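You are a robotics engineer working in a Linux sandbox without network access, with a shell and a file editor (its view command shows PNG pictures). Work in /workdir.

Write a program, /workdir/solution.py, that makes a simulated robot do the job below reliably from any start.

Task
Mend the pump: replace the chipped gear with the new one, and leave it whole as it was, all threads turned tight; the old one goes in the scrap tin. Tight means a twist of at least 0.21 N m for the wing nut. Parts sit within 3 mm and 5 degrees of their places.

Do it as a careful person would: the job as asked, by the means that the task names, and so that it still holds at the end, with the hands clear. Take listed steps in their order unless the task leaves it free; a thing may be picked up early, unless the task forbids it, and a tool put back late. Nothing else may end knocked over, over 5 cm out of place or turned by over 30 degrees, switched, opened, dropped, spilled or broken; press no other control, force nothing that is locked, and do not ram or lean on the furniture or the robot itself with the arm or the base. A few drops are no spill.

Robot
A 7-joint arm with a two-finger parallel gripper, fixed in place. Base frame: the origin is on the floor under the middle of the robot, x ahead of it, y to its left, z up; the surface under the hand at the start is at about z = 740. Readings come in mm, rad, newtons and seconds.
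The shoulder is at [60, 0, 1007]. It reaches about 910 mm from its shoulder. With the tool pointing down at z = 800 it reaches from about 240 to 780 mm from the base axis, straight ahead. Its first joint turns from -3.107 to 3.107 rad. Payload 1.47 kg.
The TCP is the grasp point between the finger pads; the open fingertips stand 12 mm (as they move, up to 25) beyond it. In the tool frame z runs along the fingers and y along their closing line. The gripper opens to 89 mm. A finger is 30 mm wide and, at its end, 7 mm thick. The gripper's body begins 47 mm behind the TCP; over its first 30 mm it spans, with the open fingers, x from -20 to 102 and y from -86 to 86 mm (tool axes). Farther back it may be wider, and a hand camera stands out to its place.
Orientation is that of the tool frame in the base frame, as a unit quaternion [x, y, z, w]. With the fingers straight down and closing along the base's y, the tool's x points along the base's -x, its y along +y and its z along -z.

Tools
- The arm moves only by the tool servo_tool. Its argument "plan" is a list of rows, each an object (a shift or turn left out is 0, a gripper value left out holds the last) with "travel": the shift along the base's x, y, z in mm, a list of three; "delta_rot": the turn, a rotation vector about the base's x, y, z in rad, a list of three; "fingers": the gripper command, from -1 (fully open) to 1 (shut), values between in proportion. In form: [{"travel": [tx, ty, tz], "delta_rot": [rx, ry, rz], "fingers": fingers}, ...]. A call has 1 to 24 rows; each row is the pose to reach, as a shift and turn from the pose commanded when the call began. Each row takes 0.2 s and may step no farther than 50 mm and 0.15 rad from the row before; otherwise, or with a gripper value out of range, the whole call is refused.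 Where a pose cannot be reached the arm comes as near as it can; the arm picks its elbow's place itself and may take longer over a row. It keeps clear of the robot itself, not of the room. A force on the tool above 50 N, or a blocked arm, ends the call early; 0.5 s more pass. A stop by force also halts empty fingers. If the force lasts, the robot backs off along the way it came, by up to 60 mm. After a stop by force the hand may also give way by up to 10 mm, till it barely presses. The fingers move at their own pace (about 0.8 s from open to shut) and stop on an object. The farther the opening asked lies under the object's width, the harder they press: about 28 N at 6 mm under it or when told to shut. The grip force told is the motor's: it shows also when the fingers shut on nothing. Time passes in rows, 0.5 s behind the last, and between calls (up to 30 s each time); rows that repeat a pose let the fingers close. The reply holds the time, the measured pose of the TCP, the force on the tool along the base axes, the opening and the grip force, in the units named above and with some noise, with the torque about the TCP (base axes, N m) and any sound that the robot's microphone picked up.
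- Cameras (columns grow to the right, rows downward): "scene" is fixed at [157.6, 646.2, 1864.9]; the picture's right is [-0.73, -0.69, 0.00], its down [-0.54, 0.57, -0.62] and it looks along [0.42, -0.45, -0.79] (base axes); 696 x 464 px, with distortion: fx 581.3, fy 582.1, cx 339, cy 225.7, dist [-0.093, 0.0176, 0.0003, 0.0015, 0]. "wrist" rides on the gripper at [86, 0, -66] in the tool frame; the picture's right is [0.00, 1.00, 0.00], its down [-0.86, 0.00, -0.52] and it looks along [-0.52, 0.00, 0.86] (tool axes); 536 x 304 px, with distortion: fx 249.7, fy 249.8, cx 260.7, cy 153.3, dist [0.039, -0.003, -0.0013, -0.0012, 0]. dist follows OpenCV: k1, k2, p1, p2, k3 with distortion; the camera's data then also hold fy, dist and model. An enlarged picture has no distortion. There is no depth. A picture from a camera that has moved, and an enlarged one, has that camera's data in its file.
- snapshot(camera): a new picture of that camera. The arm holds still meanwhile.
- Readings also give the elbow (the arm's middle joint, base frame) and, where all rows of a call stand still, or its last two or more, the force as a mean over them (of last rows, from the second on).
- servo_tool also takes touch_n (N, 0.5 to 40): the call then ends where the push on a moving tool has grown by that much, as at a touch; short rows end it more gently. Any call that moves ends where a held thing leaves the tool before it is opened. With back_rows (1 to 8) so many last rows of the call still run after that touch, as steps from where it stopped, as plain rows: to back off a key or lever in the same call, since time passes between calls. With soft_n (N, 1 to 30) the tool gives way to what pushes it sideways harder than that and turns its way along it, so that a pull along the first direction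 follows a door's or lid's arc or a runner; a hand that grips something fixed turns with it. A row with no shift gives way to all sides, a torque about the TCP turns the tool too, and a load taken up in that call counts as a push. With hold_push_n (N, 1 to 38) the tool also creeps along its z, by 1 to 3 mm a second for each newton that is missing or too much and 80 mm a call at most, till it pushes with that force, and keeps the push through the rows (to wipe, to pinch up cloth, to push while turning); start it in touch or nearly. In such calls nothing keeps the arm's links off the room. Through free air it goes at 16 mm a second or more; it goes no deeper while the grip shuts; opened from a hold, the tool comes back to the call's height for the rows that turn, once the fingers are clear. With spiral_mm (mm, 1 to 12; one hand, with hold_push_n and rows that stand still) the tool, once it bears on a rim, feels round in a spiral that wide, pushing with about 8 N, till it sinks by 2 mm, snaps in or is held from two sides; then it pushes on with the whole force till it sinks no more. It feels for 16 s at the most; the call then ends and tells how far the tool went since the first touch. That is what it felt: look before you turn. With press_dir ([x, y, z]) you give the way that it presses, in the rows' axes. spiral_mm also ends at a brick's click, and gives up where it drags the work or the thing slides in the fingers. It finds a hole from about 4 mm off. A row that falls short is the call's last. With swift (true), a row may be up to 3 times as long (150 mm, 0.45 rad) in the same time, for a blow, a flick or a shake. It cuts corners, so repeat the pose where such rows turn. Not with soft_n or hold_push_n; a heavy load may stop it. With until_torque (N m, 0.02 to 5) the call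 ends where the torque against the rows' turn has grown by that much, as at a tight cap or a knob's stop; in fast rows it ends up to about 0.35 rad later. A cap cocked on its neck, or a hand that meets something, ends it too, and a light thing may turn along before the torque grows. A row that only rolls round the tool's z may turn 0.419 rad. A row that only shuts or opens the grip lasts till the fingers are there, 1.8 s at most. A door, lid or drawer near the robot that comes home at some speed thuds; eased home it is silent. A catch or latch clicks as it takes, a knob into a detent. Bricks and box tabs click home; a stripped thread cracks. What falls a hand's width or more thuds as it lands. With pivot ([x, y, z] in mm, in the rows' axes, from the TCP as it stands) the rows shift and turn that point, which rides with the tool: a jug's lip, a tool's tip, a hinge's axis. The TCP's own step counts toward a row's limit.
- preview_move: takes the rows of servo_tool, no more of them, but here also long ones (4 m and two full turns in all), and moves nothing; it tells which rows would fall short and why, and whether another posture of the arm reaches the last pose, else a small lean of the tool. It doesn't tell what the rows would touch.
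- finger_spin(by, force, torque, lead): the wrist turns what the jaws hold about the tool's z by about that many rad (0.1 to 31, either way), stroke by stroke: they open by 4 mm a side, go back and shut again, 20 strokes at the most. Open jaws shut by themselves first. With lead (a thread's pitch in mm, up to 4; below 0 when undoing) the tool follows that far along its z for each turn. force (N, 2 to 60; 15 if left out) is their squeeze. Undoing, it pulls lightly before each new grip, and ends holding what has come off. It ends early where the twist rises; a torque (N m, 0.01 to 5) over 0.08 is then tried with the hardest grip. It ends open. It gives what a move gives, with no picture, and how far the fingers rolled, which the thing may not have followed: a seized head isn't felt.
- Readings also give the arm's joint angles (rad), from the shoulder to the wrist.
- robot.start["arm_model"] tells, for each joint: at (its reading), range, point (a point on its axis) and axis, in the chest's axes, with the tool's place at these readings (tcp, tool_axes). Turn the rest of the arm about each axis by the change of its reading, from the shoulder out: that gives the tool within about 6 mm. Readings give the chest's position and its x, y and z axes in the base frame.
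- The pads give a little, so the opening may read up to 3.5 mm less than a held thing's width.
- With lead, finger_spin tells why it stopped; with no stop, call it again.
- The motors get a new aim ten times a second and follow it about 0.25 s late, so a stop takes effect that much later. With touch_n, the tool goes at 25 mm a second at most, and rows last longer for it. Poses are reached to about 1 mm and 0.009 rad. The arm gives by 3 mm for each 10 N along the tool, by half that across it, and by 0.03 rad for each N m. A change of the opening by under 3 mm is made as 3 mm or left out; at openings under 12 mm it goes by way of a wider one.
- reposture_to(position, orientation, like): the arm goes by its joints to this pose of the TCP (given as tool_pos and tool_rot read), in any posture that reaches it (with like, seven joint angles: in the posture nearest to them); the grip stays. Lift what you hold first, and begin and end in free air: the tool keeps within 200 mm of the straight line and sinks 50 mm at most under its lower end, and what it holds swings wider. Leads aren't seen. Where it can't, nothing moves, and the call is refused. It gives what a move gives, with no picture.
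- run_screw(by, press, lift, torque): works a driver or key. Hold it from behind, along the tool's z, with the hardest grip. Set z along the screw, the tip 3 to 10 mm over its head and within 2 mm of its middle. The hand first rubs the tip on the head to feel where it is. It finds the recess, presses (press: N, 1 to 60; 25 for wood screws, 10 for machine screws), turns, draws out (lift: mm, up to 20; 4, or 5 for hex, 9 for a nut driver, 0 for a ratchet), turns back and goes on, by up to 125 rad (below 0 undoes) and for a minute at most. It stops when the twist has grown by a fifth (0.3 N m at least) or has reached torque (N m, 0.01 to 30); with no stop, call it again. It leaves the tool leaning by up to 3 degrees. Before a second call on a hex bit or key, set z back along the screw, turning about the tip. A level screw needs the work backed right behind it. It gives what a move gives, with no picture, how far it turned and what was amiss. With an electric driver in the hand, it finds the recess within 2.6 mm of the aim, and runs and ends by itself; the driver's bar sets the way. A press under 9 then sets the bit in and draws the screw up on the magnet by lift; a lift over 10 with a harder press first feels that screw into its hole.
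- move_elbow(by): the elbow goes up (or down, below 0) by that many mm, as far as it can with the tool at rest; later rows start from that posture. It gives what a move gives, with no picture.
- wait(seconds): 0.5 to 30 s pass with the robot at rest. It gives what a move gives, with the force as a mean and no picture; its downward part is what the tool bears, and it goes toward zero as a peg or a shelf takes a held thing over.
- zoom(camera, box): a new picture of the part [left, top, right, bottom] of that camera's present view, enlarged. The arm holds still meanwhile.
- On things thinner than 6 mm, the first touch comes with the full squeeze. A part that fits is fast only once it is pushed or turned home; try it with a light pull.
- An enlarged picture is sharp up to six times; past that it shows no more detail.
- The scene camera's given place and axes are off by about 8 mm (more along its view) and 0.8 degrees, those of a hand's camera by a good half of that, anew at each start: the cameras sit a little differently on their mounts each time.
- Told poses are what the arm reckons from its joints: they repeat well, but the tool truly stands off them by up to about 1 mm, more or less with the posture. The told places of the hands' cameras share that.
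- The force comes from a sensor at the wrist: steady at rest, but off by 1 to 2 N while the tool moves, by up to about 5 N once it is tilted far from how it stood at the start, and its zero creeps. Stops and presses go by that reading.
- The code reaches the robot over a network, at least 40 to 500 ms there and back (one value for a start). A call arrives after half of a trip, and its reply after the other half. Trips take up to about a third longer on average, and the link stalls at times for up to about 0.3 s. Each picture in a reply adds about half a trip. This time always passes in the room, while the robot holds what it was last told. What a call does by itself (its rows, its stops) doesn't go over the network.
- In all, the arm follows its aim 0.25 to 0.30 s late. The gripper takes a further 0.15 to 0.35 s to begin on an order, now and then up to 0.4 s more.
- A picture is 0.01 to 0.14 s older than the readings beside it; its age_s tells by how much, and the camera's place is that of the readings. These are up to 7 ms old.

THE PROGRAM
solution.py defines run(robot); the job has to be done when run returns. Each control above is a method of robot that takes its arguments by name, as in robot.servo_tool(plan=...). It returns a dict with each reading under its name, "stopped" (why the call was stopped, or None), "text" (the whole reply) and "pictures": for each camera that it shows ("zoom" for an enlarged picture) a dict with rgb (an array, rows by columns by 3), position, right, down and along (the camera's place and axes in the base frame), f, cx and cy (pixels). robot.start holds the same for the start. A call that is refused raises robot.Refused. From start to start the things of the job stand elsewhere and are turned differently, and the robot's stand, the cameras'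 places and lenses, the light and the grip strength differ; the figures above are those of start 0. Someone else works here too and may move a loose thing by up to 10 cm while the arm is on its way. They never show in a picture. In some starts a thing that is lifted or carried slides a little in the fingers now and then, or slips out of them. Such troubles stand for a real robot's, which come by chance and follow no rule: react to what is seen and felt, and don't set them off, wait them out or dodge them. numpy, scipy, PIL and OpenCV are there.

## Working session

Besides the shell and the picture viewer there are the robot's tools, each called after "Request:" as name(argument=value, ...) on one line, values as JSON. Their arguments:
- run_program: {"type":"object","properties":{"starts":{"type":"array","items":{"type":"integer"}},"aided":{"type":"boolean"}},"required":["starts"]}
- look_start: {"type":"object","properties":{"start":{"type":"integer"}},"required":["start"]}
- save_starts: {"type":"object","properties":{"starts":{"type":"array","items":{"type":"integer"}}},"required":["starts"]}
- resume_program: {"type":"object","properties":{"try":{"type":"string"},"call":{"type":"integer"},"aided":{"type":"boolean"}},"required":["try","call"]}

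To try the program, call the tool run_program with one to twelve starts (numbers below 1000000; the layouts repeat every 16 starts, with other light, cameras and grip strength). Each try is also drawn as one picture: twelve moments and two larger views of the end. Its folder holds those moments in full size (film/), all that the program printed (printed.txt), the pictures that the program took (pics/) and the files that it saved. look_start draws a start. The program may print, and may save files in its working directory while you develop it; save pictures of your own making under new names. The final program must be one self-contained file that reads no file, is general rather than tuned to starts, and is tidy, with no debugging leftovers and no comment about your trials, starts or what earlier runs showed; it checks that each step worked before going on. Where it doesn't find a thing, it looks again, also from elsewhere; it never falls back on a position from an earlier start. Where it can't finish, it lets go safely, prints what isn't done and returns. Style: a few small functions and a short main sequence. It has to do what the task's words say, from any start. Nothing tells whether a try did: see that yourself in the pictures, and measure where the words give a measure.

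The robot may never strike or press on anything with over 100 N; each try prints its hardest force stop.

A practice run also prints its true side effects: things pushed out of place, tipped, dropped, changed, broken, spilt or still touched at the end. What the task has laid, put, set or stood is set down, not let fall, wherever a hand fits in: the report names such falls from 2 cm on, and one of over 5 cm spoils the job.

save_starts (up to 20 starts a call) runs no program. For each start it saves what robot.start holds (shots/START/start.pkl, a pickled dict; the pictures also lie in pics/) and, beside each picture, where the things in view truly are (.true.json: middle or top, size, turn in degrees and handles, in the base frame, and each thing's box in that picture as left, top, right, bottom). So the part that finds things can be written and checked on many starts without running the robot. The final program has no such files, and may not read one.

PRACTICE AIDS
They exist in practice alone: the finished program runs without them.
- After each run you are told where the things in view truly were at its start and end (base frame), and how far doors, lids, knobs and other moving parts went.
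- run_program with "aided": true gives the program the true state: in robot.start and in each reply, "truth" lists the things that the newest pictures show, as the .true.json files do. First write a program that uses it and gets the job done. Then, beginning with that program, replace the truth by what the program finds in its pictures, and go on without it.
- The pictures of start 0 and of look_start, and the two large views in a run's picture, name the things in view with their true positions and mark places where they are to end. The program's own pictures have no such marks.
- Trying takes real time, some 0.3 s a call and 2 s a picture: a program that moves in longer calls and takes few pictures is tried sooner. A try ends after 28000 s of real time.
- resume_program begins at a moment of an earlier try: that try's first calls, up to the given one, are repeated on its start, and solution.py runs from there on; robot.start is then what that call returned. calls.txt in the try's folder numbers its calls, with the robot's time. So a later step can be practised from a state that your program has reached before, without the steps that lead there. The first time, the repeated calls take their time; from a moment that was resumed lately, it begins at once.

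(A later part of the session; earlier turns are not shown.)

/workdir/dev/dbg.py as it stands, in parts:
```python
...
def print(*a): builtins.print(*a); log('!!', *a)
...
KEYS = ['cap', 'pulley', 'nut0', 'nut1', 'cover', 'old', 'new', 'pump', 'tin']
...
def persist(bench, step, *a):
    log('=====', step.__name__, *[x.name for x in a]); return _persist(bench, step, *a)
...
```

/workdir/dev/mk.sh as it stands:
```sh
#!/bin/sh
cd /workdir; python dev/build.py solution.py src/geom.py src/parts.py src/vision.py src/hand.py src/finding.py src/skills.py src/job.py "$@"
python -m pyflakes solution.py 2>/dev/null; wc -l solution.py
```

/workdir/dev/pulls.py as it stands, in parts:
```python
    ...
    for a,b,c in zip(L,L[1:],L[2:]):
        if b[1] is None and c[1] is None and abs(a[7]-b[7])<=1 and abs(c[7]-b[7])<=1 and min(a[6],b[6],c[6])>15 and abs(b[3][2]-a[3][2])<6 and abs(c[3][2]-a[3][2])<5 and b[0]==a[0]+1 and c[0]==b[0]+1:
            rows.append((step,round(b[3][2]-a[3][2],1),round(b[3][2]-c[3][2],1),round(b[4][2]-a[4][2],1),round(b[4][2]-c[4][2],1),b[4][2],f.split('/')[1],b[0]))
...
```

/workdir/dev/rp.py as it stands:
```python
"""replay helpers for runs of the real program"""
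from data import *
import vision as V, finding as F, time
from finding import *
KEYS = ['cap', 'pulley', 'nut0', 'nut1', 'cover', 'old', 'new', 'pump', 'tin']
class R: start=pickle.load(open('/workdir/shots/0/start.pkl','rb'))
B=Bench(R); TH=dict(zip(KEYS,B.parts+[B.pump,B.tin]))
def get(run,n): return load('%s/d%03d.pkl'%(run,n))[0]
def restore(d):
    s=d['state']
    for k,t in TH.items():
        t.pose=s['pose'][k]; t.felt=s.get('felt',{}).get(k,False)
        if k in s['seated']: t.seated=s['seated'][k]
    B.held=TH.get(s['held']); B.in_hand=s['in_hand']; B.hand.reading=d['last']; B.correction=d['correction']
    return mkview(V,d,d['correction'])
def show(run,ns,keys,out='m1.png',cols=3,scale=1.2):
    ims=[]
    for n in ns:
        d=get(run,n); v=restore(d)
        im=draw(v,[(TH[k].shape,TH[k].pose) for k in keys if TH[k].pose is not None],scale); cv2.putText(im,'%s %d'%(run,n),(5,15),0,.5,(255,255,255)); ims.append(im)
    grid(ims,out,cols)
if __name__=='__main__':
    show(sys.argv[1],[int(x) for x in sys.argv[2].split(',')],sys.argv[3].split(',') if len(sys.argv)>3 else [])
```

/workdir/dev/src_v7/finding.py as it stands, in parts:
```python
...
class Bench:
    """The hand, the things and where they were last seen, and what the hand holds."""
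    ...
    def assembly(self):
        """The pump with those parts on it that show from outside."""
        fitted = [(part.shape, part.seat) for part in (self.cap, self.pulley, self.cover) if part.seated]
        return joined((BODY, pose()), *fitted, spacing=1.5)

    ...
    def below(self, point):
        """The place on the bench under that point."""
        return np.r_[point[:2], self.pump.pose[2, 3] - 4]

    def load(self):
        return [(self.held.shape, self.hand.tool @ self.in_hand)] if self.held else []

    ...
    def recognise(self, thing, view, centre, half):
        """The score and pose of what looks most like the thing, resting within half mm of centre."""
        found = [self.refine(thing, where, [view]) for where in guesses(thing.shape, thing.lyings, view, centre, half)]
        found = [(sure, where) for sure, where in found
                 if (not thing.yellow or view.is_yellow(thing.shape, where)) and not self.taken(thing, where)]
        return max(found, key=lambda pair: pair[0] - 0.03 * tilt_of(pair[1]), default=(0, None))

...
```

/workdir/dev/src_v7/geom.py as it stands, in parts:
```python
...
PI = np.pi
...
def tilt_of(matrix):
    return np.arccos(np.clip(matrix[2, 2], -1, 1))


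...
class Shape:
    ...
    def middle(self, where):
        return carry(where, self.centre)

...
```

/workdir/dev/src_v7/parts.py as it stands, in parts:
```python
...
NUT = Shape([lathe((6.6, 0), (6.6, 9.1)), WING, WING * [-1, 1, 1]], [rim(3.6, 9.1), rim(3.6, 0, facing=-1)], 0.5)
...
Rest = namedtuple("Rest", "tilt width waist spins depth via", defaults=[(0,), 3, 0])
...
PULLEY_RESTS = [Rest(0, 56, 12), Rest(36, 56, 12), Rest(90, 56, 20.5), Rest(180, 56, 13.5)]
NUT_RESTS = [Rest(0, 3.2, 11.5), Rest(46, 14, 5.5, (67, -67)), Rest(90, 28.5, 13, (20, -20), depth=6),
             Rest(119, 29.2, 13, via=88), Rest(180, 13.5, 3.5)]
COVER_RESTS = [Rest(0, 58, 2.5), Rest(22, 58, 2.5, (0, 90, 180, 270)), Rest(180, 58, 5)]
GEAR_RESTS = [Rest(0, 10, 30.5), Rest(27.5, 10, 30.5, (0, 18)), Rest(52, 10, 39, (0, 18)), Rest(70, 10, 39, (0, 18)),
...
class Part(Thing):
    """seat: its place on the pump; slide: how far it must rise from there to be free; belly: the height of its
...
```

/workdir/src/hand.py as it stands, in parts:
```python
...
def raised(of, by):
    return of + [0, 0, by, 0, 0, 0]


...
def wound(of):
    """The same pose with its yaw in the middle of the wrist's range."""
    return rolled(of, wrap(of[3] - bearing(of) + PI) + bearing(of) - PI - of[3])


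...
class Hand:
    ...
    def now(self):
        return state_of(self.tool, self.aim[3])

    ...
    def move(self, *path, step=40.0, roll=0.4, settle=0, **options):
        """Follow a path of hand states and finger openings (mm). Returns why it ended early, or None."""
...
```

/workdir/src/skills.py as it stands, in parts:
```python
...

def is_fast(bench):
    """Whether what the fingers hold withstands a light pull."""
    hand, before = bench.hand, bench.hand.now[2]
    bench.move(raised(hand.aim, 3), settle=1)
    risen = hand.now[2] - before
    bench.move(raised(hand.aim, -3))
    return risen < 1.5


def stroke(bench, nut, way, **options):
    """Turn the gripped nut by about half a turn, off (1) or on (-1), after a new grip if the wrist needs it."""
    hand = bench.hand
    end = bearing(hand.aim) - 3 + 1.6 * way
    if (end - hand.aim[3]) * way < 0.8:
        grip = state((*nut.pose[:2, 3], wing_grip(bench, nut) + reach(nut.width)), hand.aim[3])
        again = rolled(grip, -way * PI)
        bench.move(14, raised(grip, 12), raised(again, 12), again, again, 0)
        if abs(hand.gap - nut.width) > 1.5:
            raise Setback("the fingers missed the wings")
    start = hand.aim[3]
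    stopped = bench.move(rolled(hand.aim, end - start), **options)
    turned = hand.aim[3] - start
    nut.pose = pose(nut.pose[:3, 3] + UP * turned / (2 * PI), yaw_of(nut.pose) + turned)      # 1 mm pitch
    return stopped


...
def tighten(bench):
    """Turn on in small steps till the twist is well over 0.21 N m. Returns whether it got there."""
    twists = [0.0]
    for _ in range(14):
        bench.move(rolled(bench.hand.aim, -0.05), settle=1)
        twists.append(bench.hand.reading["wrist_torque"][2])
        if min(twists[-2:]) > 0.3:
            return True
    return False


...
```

```bash
cd /workdir/dev; export PYTHONDONTWRITEBYTECODE=1; cat > t67.py <<'E'
from rp import *
nut=TH['nut1']
rests=NUT_RESTS+[Rest(67,13.5,5.5,(90,-90))]
new=Part("wing nut", NUT, PI, rests, (-52,0,52), 12, 13, yellow=True)
for n in (58,59,81,82,100,101):
    d=get('039_start109',n); v=restore(d)
    for name,ly in (('old',None),('new',new.lyings)):
        keep=nut.lyings
        if ly: nut.lyings=ly
        t=time.time(); s,w=B.recognise(nut,v,np.array([735,79,803.]),40); nut.lyings=keep
        print(n,name,round(s,2),None if w is None else (NUT.middle(w).round(1),round(np.degrees(tilt_of(w)))),round(time.time()-t,1))
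E
python t67.py
```

```text
58 old 0.26 (array([734. ,  89.8, 810.9]), 50) 0.8
58 new 0.53 (array([734. ,  90.4, 812.2]), 67) 0.9
59 old 0.24 (array([734.3,  89.8, 810.6]), 52) 0.9
59 new 0.54 (array([733.9,  90.5, 812.4]), 67) 0.9
81 old 0.39 (array([733.6,  88.4, 811.8]), 177) 0.9
81 new 0.57 (array([733.2,  90.2, 814. ]), 67) 0.9
82 old 0.41 (array([733.5,  88.4, 811.8]), 176) 0.9
82 new 0.57 (array([733.2,  90. , 813.5]), 67) 1.0
100 old 0.21 (array([769.3, 110.8, 815.9]), 45) 0.9
100 new 0.66 (array([732.4,  90.7, 813.2]), 68) 0.9
101 old 0.37 (array([733.9,  83.9, 817.2]), 5) 0.8
101 new 0.65 (array([732.5,  90.7, 813.5]), 68) 0.9
```

```bash
cd /workdir; export PYTHONDONTWRITEBYTECODE=1; python - <<'E'
p='src/skills.py'; s=open(p).read()
old=s[s.index('def is_fast('):s.index('def stroke(')]
new='''def is_fast(bench):
    """Whether what the fingers hold withstands a light pull."""
    bench.move(raised(bench.hand.aim, 3), settle=1)
    pulled = bench.hand.now[2]
    bench.move(raised(bench.hand.aim, -3))
    return pulled - bench.hand.now[2] < 0.6


'''
s=s.replace(old,new); open(p,'w').write(s)
p='src/parts.py'; s=open(p).read()
old=s[s.index('NUT_RESTS ='):s.index('COVER_RESTS =')]
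new='''NUT_RESTS = [Rest(0, 3.2, 11.5), Rest(46, 14, 5.5, (67, -67)), Rest(67, 13.5, 5.5, (90, -90)),
             Rest(90, 28.5, 13, (20, -20), depth=6), Rest(119, 29.2, 13, via=88), Rest(180, 13.5, 3.5)]
'''
s=s.replace(old,new); open(p,'w').write(s)
E
sed -i 's/print(\[r for r in R.*/print([r for r in R if 0.15<r[2]<1.6])/' dev/pulls.py; python dev/pulls.py | cut -c1-900; sed -n 228,236p runs/039_start109/calls.txt | cut -c1-150
cat > dev/res.py <<'E'
def run(robot):
    d = pickle.load(open('/workdir/runs/039_start109/d057.pkl', 'rb'))
    class R:
        Refused = robot.Refused
        def __getattr__(s, k): return getattr(robot, k)
    r = R(); r.start = robot.snapshot(camera='wrist'); r.start = {**robot.start, **r.start}
    bench = Bench(r); s = d['state']
    bench.hand.aim = wound(bench.hand.aim)
    for k, t in zip(KEYS, bench.parts + [bench.pump, bench.tin]):
        t.pose, t.felt = s['pose'][k], s['felt'][k]
        if k in s['seated']: t.seated = s['seated'][k]
    bench.correction = d['correction']; bench.pump.shape = bench.assembly()
    nut = bench.nuts[1]; nut.near = bench.below(bench.hand.now)
    persist(bench, survey)
    print(persist(bench, take_off, nut))
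    print(persist(bench, put_on, nut))
E
dev/mk.sh dev/dbg.py dev/res.py
```

```text
free_hand 268
   fast 246 min [-0.2  0.  -7.5 -7.1 -8.6] p5 [ 0.   0.  -6.8 -6.1 -6.7] p95 [ 0.1  0.1 -3.  -2.6 -2.5] max [ 0.9  0.8 -1.9 -1.9 19.8]
   loose 22 min [ 1.5  1.6 -2.8 -4.2 -0.8] p5 [ 1.6  1.6 -2.8 -2.6 -0.7] p95 [ 3.2  3.2 -0.  -0.3  0.2] max [ 3.3  3.5  0.1 -0.3  0.3]
[('free_hand', 0.9, 0.8, -2.8, -2.7, 0.0, '033_start147', 183), ('free_hand', 0.2, 0.2, -4.5, -3.7, -4.6, '033_start151', 466), ('free_hand', 0.1, 0.2, -4.6, -3.8, -4.0, '034_start166', 633), ('free_hand', 0.3, 0.3, -4.5, -5.4, -4.4, '037_start172', 479), ('free_hand', 0.3, 0.2, -3.9, -5.2, -4.0, '037_start183', 498)]
put_on wing nut 56
   fast 26 min [-1.   0.  -6.9 -6.3 -6.5] p5 [ 0.   0.  -6.4 -6.  -6.2] p95 [ 0.1  0.1 -2.6 -2.2 -1.5] max [ 0.1  2.6  0.  -0.4  0.6]
   loose 30 min [ 1.6  1.9 -1.7 -2.  -1.6] p5 [ 2.2  2.4 -1.3 -1.7 -0.8] p95 [4.4 4.4 0.7 0.2 1.4] max [5.2 5.1 1.4 2.2 2.5]
[]
228 475.4 s servo_tool
229 476.5 s servo_tool
230 477.4 s servo_tool
231 478.7 s servo_tool
232 480.6 s servo_tool
233 484.1 s servo_tool
234 484.3 s zoom
235 484.6 s zoom
236 485.8 s zoom
1501 solution.py
```

```bash
cd /workdir; sed -i 's/abs(a\[7\]-b\[7\])<=1/abs((a[7]-b[7]+180)%360-180)<=1/' dev/pulls.py; python dev/pulls.py | cut -c1-1500
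```

```text
free_hand 628
   fast 531 min [-0.2  0.  -8.1 -7.5 -8.6] p5 [ 0.   0.  -6.8 -6.2 -6.5] p95 [ 0.1  0.1 -3.2 -2.8 -2.3] max [ 1.3  1.4 -1.9 -1.9 19.8]
   loose 97 min [ 1.5  1.3 -3.5 -4.2 -2.4] p5 [ 1.6  1.6 -2.8 -2.6 -1. ] p95 [ 3.3  3.3 -0.1 -0.2  0.3] max [3.7 3.8 0.1 0.1 0.5]
[('free_hand', 0.9, 0.8, -2.8, -2.7, 0.0, '033_start147', 183), ('free_hand', 1.3, 1.4, -2.6, -1.9, -1.2, '033_start149', 124), ('free_hand', 0.2, 0.2, -4.5, -3.7, -4.6, '033_start151', 466), ('free_hand', 1.5, 1.3, -1.2, -1.5, -0.4, '033_start155', 118), ('free_hand', 1.6, 1.5, -0.7, -0.8, -0.2, '034_start159', 197), ('free_hand', 1.6, 1.4, -3.4, -1.4, -0.9, '034_start166', 135), ('free_hand', 0.1, 0.2, -4.6, -3.8, -4.0, '034_start166', 633), ('free_hand', 2.2, 1.5, -1.4, -0.9, -0.9, '035_start168', 119), ('free_hand', 0.3, 0.3, -4.5, -5.4, -4.4, '037_start172', 479), ('free_hand', 0.3, 0.2, -3.9, -5.2, -4.0, '037_start183', 498), ('free_hand', 1.6, 1.5, -2.0, -1.4, 0.1, '037_start189', 182)]
put_on wing nut 133
   fast 77 min [-1.   0.  -7.3 -6.5 -6.5] p5 [ 0.   0.  -6.7 -6.2 -5.7] p95 [ 0.1  0.1 -2.7 -2.5 -1.4] max [ 1.2  2.6  0.  -0.4  0.6]
   loose 56 min [ 1.6  1.6 -2.6 -2.2 -1.6] p5 [ 1.7  1.8 -1.9 -1.7 -0.8] p95 [4.  3.9 0.2 0.1 0.8] max [5.2 5.1 1.4 2.2 2.5]
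[('put_on wing nut', 0.4, 0.7, -3.5, -3.4, -0.6, '039_start108', 122)]
```

Request:
resume_program(try="039_start109", call=232, aided=true)

```text
start 109: the program ran to its end; ended at 730 s after 101 calls; force stops 0; side effects: none; picture: runs/040_start109/film.png
truly, at the start (base frame, mm): new gear middle [658.0, -43.0, 774.0], turned -100.0 degrees; pump cover middle [735.0, 130.0, 804.0], turned -90.0 degrees; belt pulley middle [735.0, 148.0, 828.0], turned -90.0 degrees; wing nut middle [735.0, 182.0, 813.0], turned -90.0 degrees; wing nut middle [735.0, 78.0, 813.0], turned -90.0 degrees; yellow shaft cap middle [735.0, 148.0, 851.0], turned -90.0 degrees; tin top [840.0, -120.0, 756.0], turned -90.0 degrees
truly, at the end (base frame, mm): drive gear middle [735.0, 148.0, 809.0], turned -90.0 degrees; new gear middle [658.0, -43.0, 774.0], turned -100.0 degrees; pump cover middle [735.0, 131.0, 804.0], turned -90.0 degrees; belt pulley middle [529.0, 12.0, 754.0], turned -90.0 degrees; wing nut middle [558.0, 232.0, 749.0], turned -89.0 degrees; wing nut middle [735.0, 79.0, 813.0], turned 57.0 degrees; yellow shaft cap middle [557.0, 132.0, 748.0], turned -90.0 degrees; pump body middle [735.0, 131.0, 784.0], turned -90.0 degrees; pump parts board middle [775.0, 130.0, 751.0], turned -90.0 degrees; scrap tin middle [840.0, -119.0, 767.0], turned -90.0 degrees; gear pump leaflet middle [1049.0, 65.0, 873.0], turned -90.0 degrees
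True
True
```

```bash
cd /workdir; export PYTHONDONTWRITEBYTECODE=1; python - <<'E'
p='src/skills.py'; s=open(p).read()
s=s.replace('''        if min(twists[-2:]) > 0.3:
            return True
''','''        if min(twists[-2:]) > 0.3:
            print(f"The wing nut is tight, at {twists[-1]:.2f} N m.")
            return True
''')
open(p,'w').write(s)
p='src/geom.py'; s=open(p).read()
if not s.startswith('"""'):
    s='''"""Mend the gear pump: take off the cap, pulley, wing nuts and cover, put the chipped gear in the scrap tin, set the
new one in and put all back. Things are found by fitting their shapes to the edges in the wrist camera's pictures.
Each step is checked by sight or touch, and is done again after a setback. The main sequence is run, at the end."""
'''+s
open(p,'w').write(s)
E
awk 'length>120' src/*.py; mkdir -p dev/src_v8; cp src/*.py dev/src_v8/; dev/mk.sh; head -14 solution.py; grep -n -i -E "debug|trial|start [0-9]|pickle|open\(|truth" solution.py
```

```text
1415 solution.py
"""Mend the gear pump: take off the cap, pulley, wing nuts and cover, put the chipped gear in the scrap tin, set the
new one in and put all back. Things are found by fitting their shapes to the edges in the wrist camera's pictures.
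Each step is checked by sight or touch, and is done again after a setback. The main sequence is run, at the end."""
from collections import namedtuple
from contextlib import suppress
from copy import copy
from itertools import permutations, product

import cv2
import numpy as np
from scipy.spatial import ConvexHull, KDTree
from scipy.spatial.transform import Rotation

PI = np.pi
```

Request:
run_program(starts=[191,192,193,194,195,196,197,198,199,200,201,202])

```text
start 191: the program ran to its end; ended at 940 s after 455 calls; force stops 0; side effects: none; picture: runs/041_start191/film.png
truly, at the start (base frame, mm): new gear middle [531.0, 35.0, 773.0], turned -4.0 degrees; pump cover middle [585.0, 280.0, 804.0], turned -90.0 degrees; belt pulley middle [585.0, 298.0, 828.0], turned -90.0 degrees; wing nut middle [585.0, 332.0, 813.0], turned -90.0 degrees; wing nut middle [585.0, 228.0, 813.0], turned -90.0 degrees; yellow shaft cap middle [585.0, 298.0, 851.0], turned -90.0 degrees; tin top [690.0, 30.0, 756.0], turned -90.0 degrees; scrap tin middle [690.0, 30.0, 767.0], turned -90.0 degrees; pump body middle [585.0, 280.0, 784.0], turned -90.0 degrees
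truly, at the end (base frame, mm): pump cover middle [585.0, 280.0, 804.0], turned -91.0 degrees; belt pulley middle [586.0, 298.0, 828.0], turned -91.0 degrees; wing nut middle [586.0, 332.0, 813.0], turned -129.0 degrees; wing nut middle [584.0, 228.0, 813.0], turned 50.0 degrees; yellow shaft cap middle [585.0, 298.0, 851.0], turned -90.0 degrees; chipped gear middle [691.0, 32.0, 778.0], turned -72.0 degrees; tin top [691.0, 30.0, 756.0], turned -90.0 degrees; pump body middle [585.0, 280.0, 784.0], turned -91.0 degrees; pump parts board middle [625.0, 280.0, 751.0], turned -90.0 degrees; gear pump leaflet middle [895.0, 280.0, 873.0], turned -90.0 degrees
The wing nut is tight, at 0.33 N m.
The wing nut is tight, at 0.36 N m.
The pump is mended.

start 192: the program ran to its end; ended at 976 s after 477 calls; force stops 0; side effects: none; picture: runs/041_start192/film.png
truly, at the start (base frame, mm): new gear middle [545.0, -81.0, 774.0], turned -129.0 degrees; pump cover middle [585.0, 180.0, 804.0], turned -90.0 degrees; belt pulley middle [585.0, 198.0, 828.0], turned -90.0 degrees; wing nut middle [585.0, 232.0, 813.0], turned -90.0 degrees; wing nut middle [585.0, 128.0, 813.0], turned -90.0 degrees; yellow shaft cap middle [585.0, 198.0, 851.0], turned -90.0 degrees; tin top [690.0, -70.0, 756.0], turned -90.0 degrees; pump body middle [585.0, 180.0, 784.0], turned -90.0 degrees
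truly, at the end (base frame, mm): pump cover middle [585.0, 180.0, 804.0], turned -90.0 degrees; belt pulley middle [585.0, 198.0, 828.0], turned -89.0 degrees; wing nut middle [585.0, 232.0, 813.0], turned -127.0 degrees; wing nut middle [585.0, 128.0, 813.0], turned -4.0 degrees; yellow shaft cap middle [585.0, 198.0, 851.0], turned -90.0 degrees; chipped gear middle [690.0, -70.0, 778.0], turned -74.0 degrees; tin top [690.0, -70.0, 756.0], turned -90.0 degrees; pump body middle [585.0, 180.0, 784.0], turned -90.0 degrees; pump parts board middle [625.0, 180.0, 751.0], turned -90.0 degrees; gear pump leaflet middle [893.0, 167.0, 873.0], turned -90.0 degrees
Setback: the wing nut has moved.
The wing nut is tight, at 0.37 N m.
The wing nut is tight, at 0.35 N m.
The pump is mended.

start 193: the program ran to its end; ended at 1073 s after 491 calls; force stops 0; side effects: none; picture: runs/041_start193/film.png
truly, at the start (base frame, mm): new gear middle [553.0, 68.0, 773.0], turned 121.0 degrees; pump cover middle [635.0, 230.0, 804.0], turned -90.0 degrees; belt pulley middle [635.0, 248.0, 828.0], turned -90.0 degrees; wing nut middle [635.0, 282.0, 813.0], turned -90.0 degrees; wing nut middle [635.0, 178.0, 813.0], turned -90.0 degrees; yellow shaft cap middle [635.0, 248.0, 851.0], turned -90.0 degrees; tin top [740.0, -20.0, 756.0], turned -90.0 degrees; pump body middle [635.0, 230.0, 784.0], turned -90.0 degrees; pump parts board middle [675.0, 230.0, 751.0], turned -90.0 degrees
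truly, at the end (base frame, mm): pump cover middle [636.0, 230.0, 804.0], turned -90.0 degrees; belt pulley middle [636.0, 248.0, 828.0], turned -82.0 degrees; wing nut middle [635.0, 282.0, 813.0], turned -124.0 degrees; wing nut middle [635.0, 178.0, 813.0], turned 55.0 degrees; yellow shaft cap middle [636.0, 248.0, 851.0], turned -89.0 degrees; chipped gear middle [741.0, -18.0, 778.0], turned -73.0 degrees; tin top [740.0, -20.0, 756.0], turned -90.0 degrees; pump body middle [635.0, 230.0, 784.0], turned -90.0 degrees; pump parts board middle [675.0, 230.0, 751.0], turned -90.0 degrees; gear pump leaflet middle [948.0, 263.0, 873.0], turned -89.0 degrees
The wing nut is tight, at 0.34 N m.
The wing nut is tight, at 0.36 N m.
Setback: the pulley has moved.
The pump is mended.

start 194: the program ran to its end; ended at 1542 s after 752 calls; force stops 0; side effects: none; picture: runs/041_start194/film.png
truly, at the start (base frame, mm): new gear middle [559.0, 151.0, 774.0], turned 44.0 degrees; pump cover middle [585.0, 280.0, 804.0], turned -90.0 degrees; belt pulley middle [585.0, 298.0, 828.0], turned -90.0 degrees; wing nut middle [585.0, 332.0, 813.0], turned -90.0 degrees; wing nut middle [585.0, 228.0, 813.0], turned -90.0 degrees; yellow shaft cap middle [585.0, 298.0, 851.0], turned -90.0 degrees; tin top [645.0, 37.0, 756.0], turned 86.0 degrees
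truly, at the end (base frame, mm): pump cover middle [585.0, 280.0, 804.0], turned -90.0 degrees; belt pulley middle [585.0, 298.0, 828.0], turned -15.0 degrees; wing nut middle [585.0, 332.0, 813.0], turned 56.0 degrees; wing nut middle [585.0, 228.0, 813.0], turned 54.0 degrees; yellow shaft cap middle [585.0, 298.0, 851.0], turned 84.0 degrees; chipped gear middle [645.0, 37.0, 778.0], turned -74.0 degrees; tin top [645.0, 37.0, 756.0], turned 86.0 degrees; pump body middle [585.0, 280.0, 784.0], turned -90.0 degrees; pump parts board middle [625.0, 280.0, 751.0], turned -90.0 degrees; gear pump leaflet middle [895.0, 276.0, 873.0], turned -90.0 degrees; scrap tin middle [645.0, 37.0, 767.0], turned 86.0 degrees
The wing nut is tight, at 0.36 N m.
Setback: the wing nut slipped out of the fingers.
Setback: the wing nut slipped out of the fingers.
Setback: the wing nut slipped out of the fingers.
Setback: the fingers missed the wing nut.
Setback: the fingers missed the wing nut.
Setback: the fingers missed the wing nut.
Setback: the fingers missed the wing nut.
The wing nut is tight, at 0.32 N m.
Setback: the pulley slipped out of the fingers.
Setback: the shaft cap slipped out of the fingers.
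The pump is mended.

start 195: the program ran to its end; ended at 989 s after 462 calls; force stops 0; side effects: none; picture: runs/041_start195/film.png
truly, at the start (base frame, mm): new gear middle [493.0, -83.0, 774.0], turned -66.0 degrees; pump cover middle [585.0, 180.0, 804.0], turned -90.0 degrees; belt pulley middle [585.0, 198.0, 828.0], turned -90.0 degrees; wing nut middle [585.0, 232.0, 813.0], turned -90.0 degrees; wing nut middle [585.0, 128.0, 813.0], turned -90.0 degrees; yellow shaft cap middle [585.0, 198.0, 851.0], turned -90.0 degrees; tin top [690.0, -70.0, 756.0], turned -90.0 degrees; pump body middle [585.0, 180.0, 784.0], turned -90.0 degrees; pump parts board middle [625.0, 180.0, 751.0], turned -90.0 degrees
truly, at the end (base frame, mm): pump cover middle [585.0, 181.0, 804.0], turned -90.0 degrees; belt pulley middle [585.0, 199.0, 828.0], turned -88.0 degrees; wing nut middle [585.0, 233.0, 813.0], turned -127.0 degrees; wing nut middle [585.0, 129.0, 813.0], turned 51.0 degrees; yellow shaft cap middle [585.0, 199.0, 851.0], turned -89.0 degrees; chipped gear middle [690.0, -68.0, 778.0], turned -73.0 degrees; tin top [690.0, -69.0, 756.0], turned -90.0 degrees; pump body middle [585.0, 181.0, 784.0], turned -90.0 degrees; pump parts board middle [625.0, 181.0, 751.0], turned -90.0 degrees; gear pump leaflet middle [895.0, 180.0, 873.0], turned -90.0 degrees
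The wing nut is tight, at 0.36 N m.
The wing nut is tight, at 0.41 N m.
The pump is mended.

start 196: the program ran to its end; ended at 1170 s after 484 calls; force stops 0; side effects: none; picture: runs/041_start196/film.png
truly, at the start (base frame, mm): new gear middle [517.0, -2.0, 774.0], turned -36.0 degrees; pump cover middle [585.0, 280.0, 804.0], turned -90.0 degrees; belt pulley middle [585.0, 298.0, 828.0], turned -90.0 degrees; wing nut middle [585.0, 332.0, 813.0], turned -90.0 degrees; wing nut middle [585.0, 228.0, 813.0], turned -90.0 degrees; yellow shaft cap middle [585.0, 298.0, 851.0], turned -90.0 degrees; tin top [690.0, 30.0, 756.0], turned -90.0 degrees; pump body middle [585.0, 280.0, 784.0], turned -90.0 degrees; pump parts board middle [625.0, 280.0, 751.0], turned -90.0 degrees
truly, at the end (base frame, mm): pump cover middle [585.0, 280.0, 804.0], turned -90.0 degrees; belt pulley middle [585.0, 298.0, 828.0], turned -90.0 degrees; wing nut middle [584.0, 332.0, 813.0], turned -125.0 degrees; wing nut middle [584.0, 228.0, 813.0], turned -161.0 degrees; yellow shaft cap middle [584.0, 298.0, 851.0], turned -89.0 degrees; chipped gear middle [690.0, 31.0, 778.0], turned -73.0 degrees; tin top [690.0, 30.0, 756.0], turned -90.0 degrees; pump body middle [584.0, 280.0, 784.0], turned -90.0 degrees; pump parts board middle [625.0, 280.0, 751.0], turned -90.0 degrees; gear pump leaflet middle [900.0, 279.0, 873.0], turned -90.0 degrees
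Setback: the wing nut has moved.
The wing nut is tight, at 0.41 N m.
The wing nut is tight, at 0.40 N m.
The pump is mended.

start 197: the program ran to its end; ended at 975 s after 463 calls; force stops 0; side effects: none; picture: runs/041_start197/film.png
truly, at the start (base frame, mm): new gear middle [535.0, -93.0, 774.0], turned -109.0 degrees; pump cover middle [585.0, 180.0, 804.0], turned -90.0 degrees; belt pulley middle [585.0, 198.0, 828.0], turned -90.0 degrees; wing nut middle [585.0, 232.0, 813.0], turned -90.0 degrees; wing nut middle [585.0, 128.0, 813.0], turned -90.0 degrees; yellow shaft cap middle [585.0, 198.0, 851.0], turned -90.0 degrees; tin top [690.0, -70.0, 756.0], turned -90.0 degrees; pump body middle [585.0, 180.0, 784.0], turned -90.0 degrees; scrap tin middle [690.0, -70.0, 767.0], turned -90.0 degrees; pump parts board middle [625.0, 180.0, 751.0], turned -90.0 degrees
truly, at the end (base frame, mm): pump cover middle [586.0, 180.0, 804.0], turned -90.0 degrees; belt pulley middle [586.0, 198.0, 828.0], turned -88.0 degrees; wing nut middle [586.0, 232.0, 813.0], turned -124.0 degrees; wing nut middle [586.0, 128.0, 813.0], turned 51.0 degrees; yellow shaft cap middle [586.0, 198.0, 851.0], turned -89.0 degrees; chipped gear middle [691.0, -69.0, 778.0], turned -73.0 degrees; tin top [691.0, -70.0, 756.0], turned -90.0 degrees; pump body middle [586.0, 180.0, 784.0], turned -90.0 degrees; pump parts board middle [626.0, 180.0, 751.0], turned -90.0 degrees; gear pump leaflet middle [895.0, 180.0, 873.0], turned -90.0 degrees
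The wing nut is tight, at 0.36 N m.
The wing nut is tight, at 0.34 N m.
The pump is mended.

start 198: the program ran to its end; ended at 1055 s after 469 calls; force stops 0; side effects: none; picture: runs/041_start198/film.png
truly, at the start (base frame, mm): new gear middle [584.0, -37.0, 774.0], turned 54.0 degrees; pump cover middle [685.0, 230.0, 804.0], turned -90.0 degrees; belt pulley middle [685.0, 248.0, 828.0], turned -90.0 degrees; wing nut middle [685.0, 282.0, 813.0], turned -90.0 degrees; wing nut middle [685.0, 178.0, 813.0], turned -90.0 degrees; yellow shaft cap middle [685.0, 248.0, 851.0], turned -90.0 degrees; tin top [790.0, -20.0, 756.0], turned -90.0 degrees
truly, at the end (base frame, mm): pump cover middle [685.0, 230.0, 804.0], turned -90.0 degrees; belt pulley middle [685.0, 248.0, 828.0], turned -92.0 degrees; wing nut middle [684.0, 282.0, 813.0], turned -128.0 degrees; wing nut middle [684.0, 178.0, 813.0], turned 57.0 degrees; yellow shaft cap middle [685.0, 248.0, 851.0], turned -90.0 degrees; chipped gear middle [774.0, -19.0, 778.0], turned -73.0 degrees; tin top [790.0, -20.0, 756.0], turned -90.0 degrees; pump body middle [684.0, 230.0, 784.0], turned -90.0 degrees; pump parts board middle [725.0, 230.0, 751.0], turned -90.0 degrees
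The wing nut is tight, at 0.33 N m.
The wing nut is tight, at 0.42 N m.
The pump is mended.

start 199: the program ran to its end; ended at 1080 s after 485 calls; force stops 0; side effects: none; picture: runs/041_start199/film.png
truly, at the start (base frame, mm): new gear middle [547.0, 6.0, 761.0], turned 9.0 degrees; pump cover middle [685.0, 230.0, 804.0], turned -90.0 degrees; belt pulley middle [685.0, 248.0, 828.0], turned -90.0 degrees; wing nut middle [685.0, 282.0, 813.0], turned -90.0 degrees; wing nut middle [685.0, 178.0, 813.0], turned -90.0 degrees; yellow shaft cap middle [685.0, 248.0, 851.0], turned -90.0 degrees; tin top [790.0, -20.0, 756.0], turned -90.0 degrees; khaki work shorts middle [478.0, -494.0, 775.0], its own corners (two of the hem, then the upper outer ends) [[465.0, -542.0, 741.0], [586.0, -534.0, 741.0], [595.0, -426.0, 744.0], [447.0, -402.0, 743.0]], the middle of its top edge [551.0, -473.0, 741.0], 17% lying open
truly, at the end (base frame, mm): pump cover middle [686.0, 230.0, 804.0], turned -90.0 degrees; belt pulley middle [686.0, 248.0, 828.0], turned -90.0 degrees; wing nut middle [685.0, 282.0, 813.0], turned -121.0 degrees; wing nut middle [685.0, 178.0, 813.0], turned 54.0 degrees; yellow shaft cap middle [685.0, 248.0, 851.0], turned -92.0 degrees; chipped gear middle [774.0, -20.0, 778.0], turned -73.0 degrees; tin top [790.0, -20.0, 756.0], turned -90.0 degrees; pump body middle [685.0, 230.0, 784.0], turned -90.0 degrees; pump parts board middle [725.0, 230.0, 751.0], turned -90.0 degrees
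The wing nut is tight, at 0.34 N m.
The wing nut is tight, at 0.33 N m.
Setback: the shaft cap has moved.
The pump is mended.

start 200: the program ran to its end; ended at 1101 s after 453 calls; force stops 0; side effects: none; picture: runs/041_start200/film.png
truly, at the start (base frame, mm): new gear middle [539.0, 5.0, 774.0], turned 38.0 degrees; pump cover middle [635.0, 280.0, 804.0], turned -90.0 degrees; belt pulley middle [635.0, 298.0, 828.0], turned -90.0 degrees; wing nut middle [635.0, 332.0, 813.0], turned -90.0 degrees; wing nut middle [635.0, 228.0, 813.0], turned -90.0 degrees; yellow shaft cap middle [635.0, 298.0, 851.0], turned -90.0 degrees; tin top [740.0, 30.0, 756.0], turned -90.0 degrees; pump body middle [635.0, 280.0, 784.0], turned -90.0 degrees
truly, at the end (base frame, mm): pump cover middle [636.0, 280.0, 804.0], turned -90.0 degrees; belt pulley middle [636.0, 298.0, 828.0], turned -90.0 degrees; wing nut middle [636.0, 332.0, 813.0], turned -121.0 degrees; wing nut middle [636.0, 228.0, 813.0], turned 37.0 degrees; yellow shaft cap middle [636.0, 298.0, 851.0], turned -89.0 degrees; chipped gear middle [740.0, 31.0, 778.0], turned -72.0 degrees; tin top [741.0, 30.0, 756.0], turned -90.0 degrees; pump body middle [636.0, 280.0, 784.0], turned -90.0 degrees; pump parts board middle [675.0, 280.0, 751.0], turned -90.0 degrees
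The wing nut is tight, at 0.39 N m.
The wing nut is tight, at 0.31 N m.
The pump is mended.

start 201: the program ran to its end; ended at 1069 s after 491 calls; force stops 0; side effects: none; picture: runs/041_start201/film.png
truly, at the start (base frame, mm): new gear middle [511.0, -129.0, 774.0], turned -90.0 degrees; pump cover middle [585.0, 130.0, 804.0], turned -90.0 degrees; belt pulley middle [585.0, 148.0, 828.0], turned -90.0 degrees; wing nut middle [585.0, 182.0, 813.0], turned -90.0 degrees; wing nut middle [585.0, 78.0, 813.0], turned -90.0 degrees; yellow shaft cap middle [585.0, 148.0, 851.0], turned -90.0 degrees; tin top [690.0, -120.0, 756.0], turned -90.0 degrees; scrap tin middle [690.0, -120.0, 767.0], turned -90.0 degrees
truly, at the end (base frame, mm): pump cover middle [585.0, 130.0, 804.0], turned -90.0 degrees; belt pulley middle [585.0, 148.0, 828.0], turned -18.0 degrees; wing nut middle [585.0, 182.0, 813.0], turned -126.0 degrees; wing nut middle [584.0, 78.0, 813.0], turned 51.0 degrees; yellow shaft cap middle [584.0, 148.0, 851.0], turned -89.0 degrees; chipped gear middle [690.0, -119.0, 778.0], turned -73.0 degrees; tin top [690.0, -120.0, 756.0], turned -90.0 degrees; pump body middle [584.0, 130.0, 784.0], turned -90.0 degrees; pump parts board middle [625.0, 130.0, 751.0], turned -90.0 degrees; gear pump leaflet middle [895.0, 130.0, 873.0], turned -90.0 degrees
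The wing nut is tight, at 0.43 N m.
The wing nut is tight, at 0.36 N m.
Setback: the pulley slipped out of the fingers.
The pump is mended.

start 202: the program ran to its end; ended at 1030 s after 485 calls; force stops 0; side effects: none; picture: runs/041_start202/film.png
truly, at the start (base frame, mm): new gear middle [550.0, -71.0, 774.0], turned -21.0 degrees; pump cover middle [585.0, 180.0, 804.0], turned -90.0 degrees; belt pulley middle [585.0, 198.0, 828.0], turned -90.0 degrees; wing nut middle [585.0, 232.0, 813.0], turned -90.0 degrees; wing nut middle [585.0, 128.0, 813.0], turned -90.0 degrees; yellow shaft cap middle [585.0, 198.0, 851.0], turned -90.0 degrees; tin top [690.0, -70.0, 756.0], turned -90.0 degrees; pump body middle [585.0, 180.0, 784.0], turned -90.0 degrees; pump parts board middle [625.0, 180.0, 751.0], turned -90.0 degrees; scrap tin middle [690.0, -70.0, 767.0], turned -90.0 degrees
truly, at the end (base frame, mm): pump cover middle [585.0, 180.0, 804.0], turned -90.0 degrees; belt pulley middle [585.0, 198.0, 828.0], turned -88.0 degrees; wing nut middle [584.0, 232.0, 813.0], turned -121.0 degrees; wing nut middle [584.0, 128.0, 813.0], turned 52.0 degrees; yellow shaft cap middle [585.0, 198.0, 851.0], turned -90.0 degrees; chipped gear middle [690.0, -70.0, 778.0], turned -72.0 degrees; tin top [690.0, -70.0, 756.0], turned -90.0 degrees; pump body middle [584.0, 180.0, 784.0], turned -90.0 degrees; pump parts board middle [625.0, 180.0, 751.0], turned -90.0 degrees; gear pump leaflet middle [895.0, 180.0, 873.0], turned -90.0 degrees
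Setback: the new gear has moved.
The wing nut is tight, at 0.31 N m.
The wing nut is tight, at 0.33 N m.
The pump is mended.
```

View /workdir/runs/041_start194/film.png

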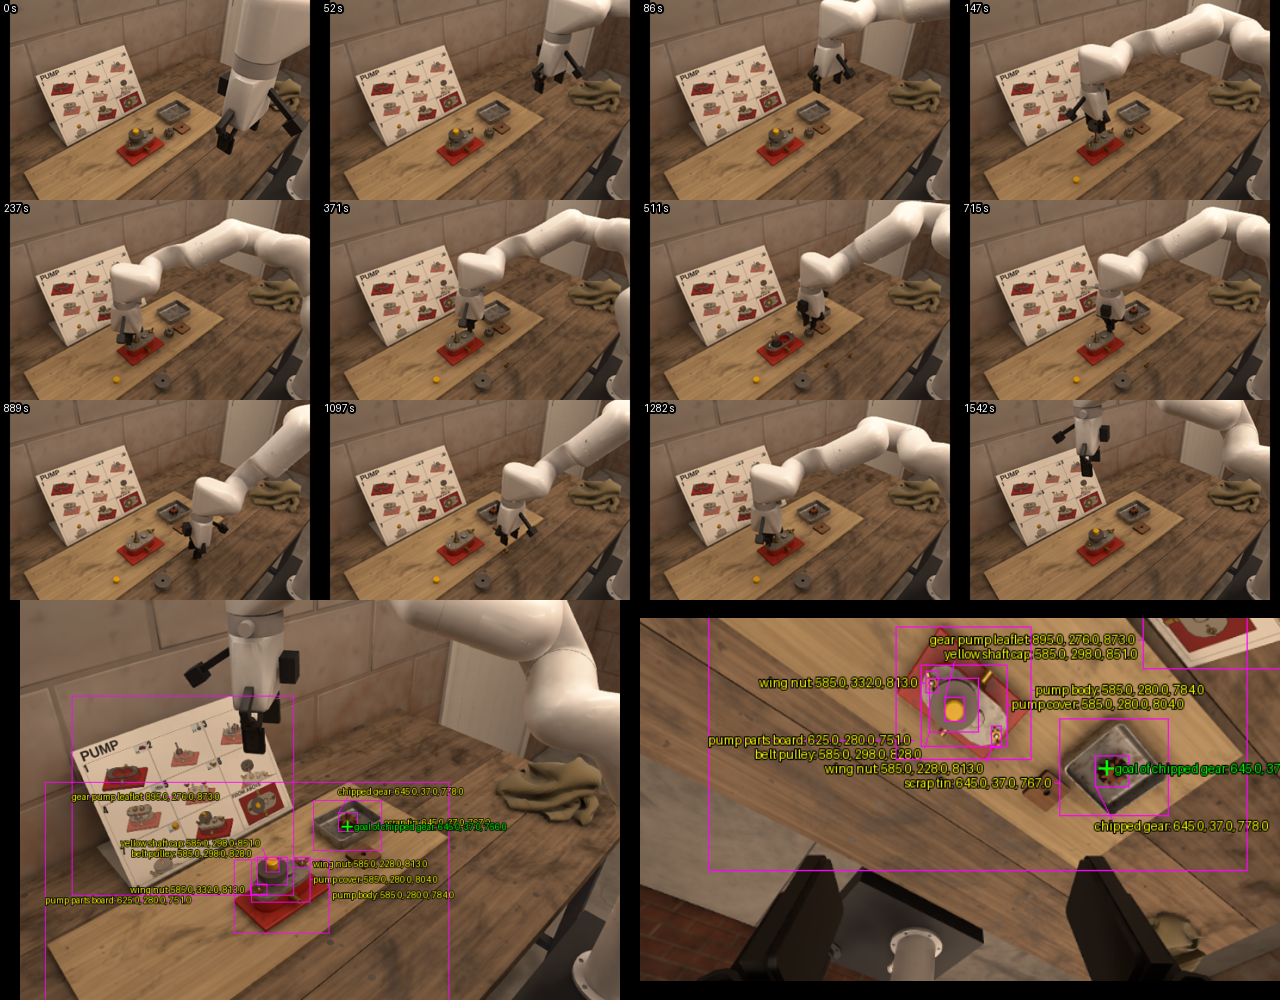

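View /workdir/runs/041_start199/film.png

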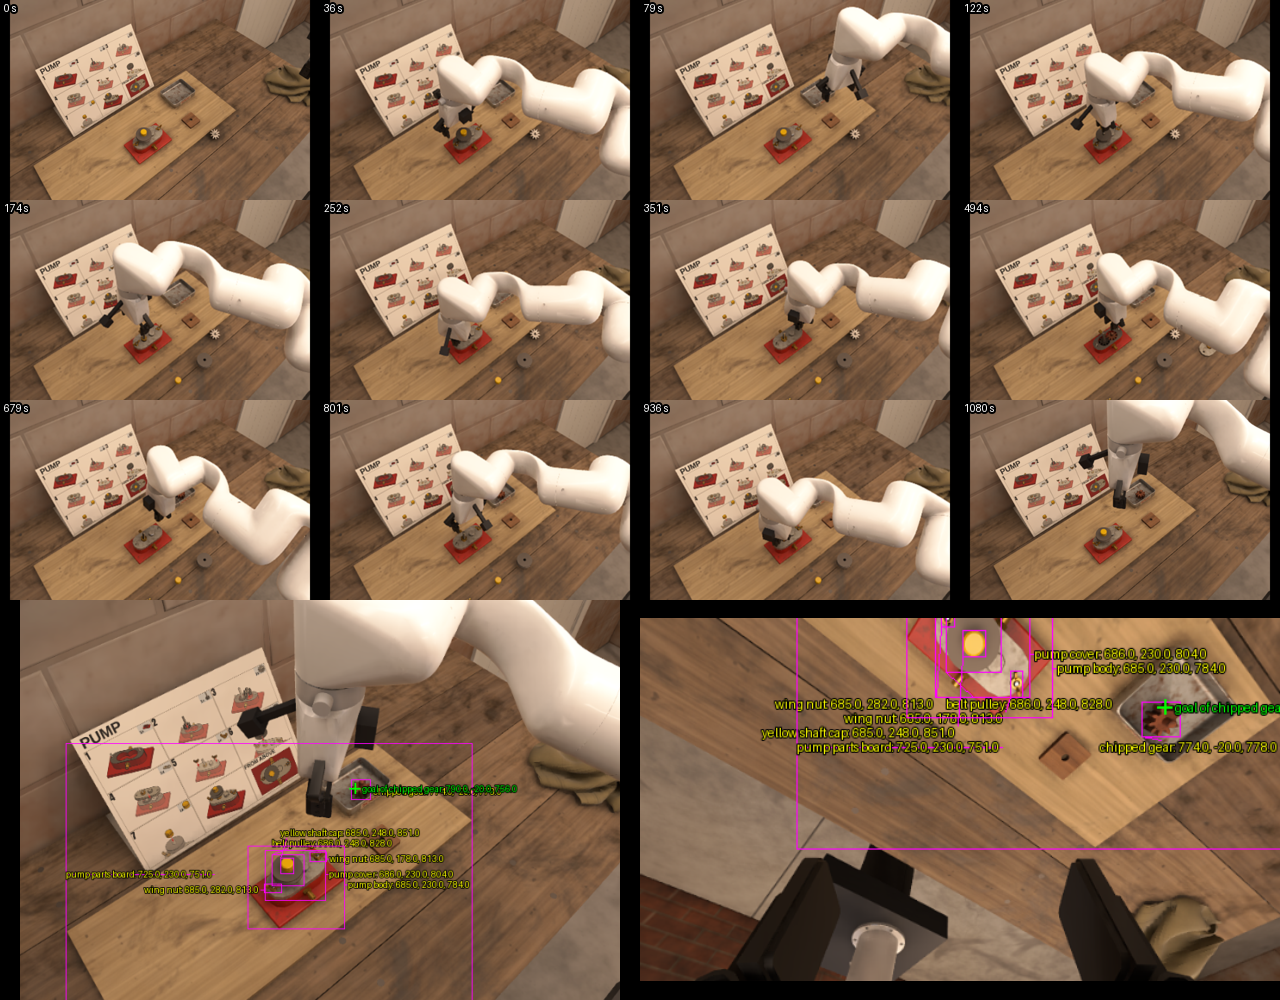

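```bash
cd /workdir; export PYTHONDONTWRITEBYTECODE=1; python dev/build.py /tmp/check.py src/geom.py src/parts.py src/vision.py src/hand.py src/finding.py src/skills.py src/job.py; cmp /tmp/check.py solution.py && echo "solution.py is the final build"; ls runs/041_start194 runs/041_start194/film | head -40; cat runs/041_start194/printed.txt
```

```text
solution.py is the final build
runs/041_start194:
calls.txt
film
film.png
pics
printed.txt
solution.py

runs/041_start194/film:
00_0s.png
01_52s.png
02_86s.png
03_147s.png
04_237s.png
05_371s.png
06_511s.png
07_715s.png
08_889s.png
09_1097s.png
10_1282s.png
11_1542s.png
The wing nut is tight, at 0.36 N m.
Setback: the wing nut slipped out of the fingers.
Setback: the wing nut slipped out of the fingers.
Setback: the wing nut slipped out of the fingers.
Setback: the fingers missed the wing nut.
Setback: the fingers missed the wing nut.
Setback: the fingers missed the wing nut.
Setback: the fingers missed the wing nut.
The wing nut is tight, at 0.32 N m.
Setback: the pulley slipped out of the fingers.
Setback: the shaft cap slipped out of the fingers.
The pump is mended.
```

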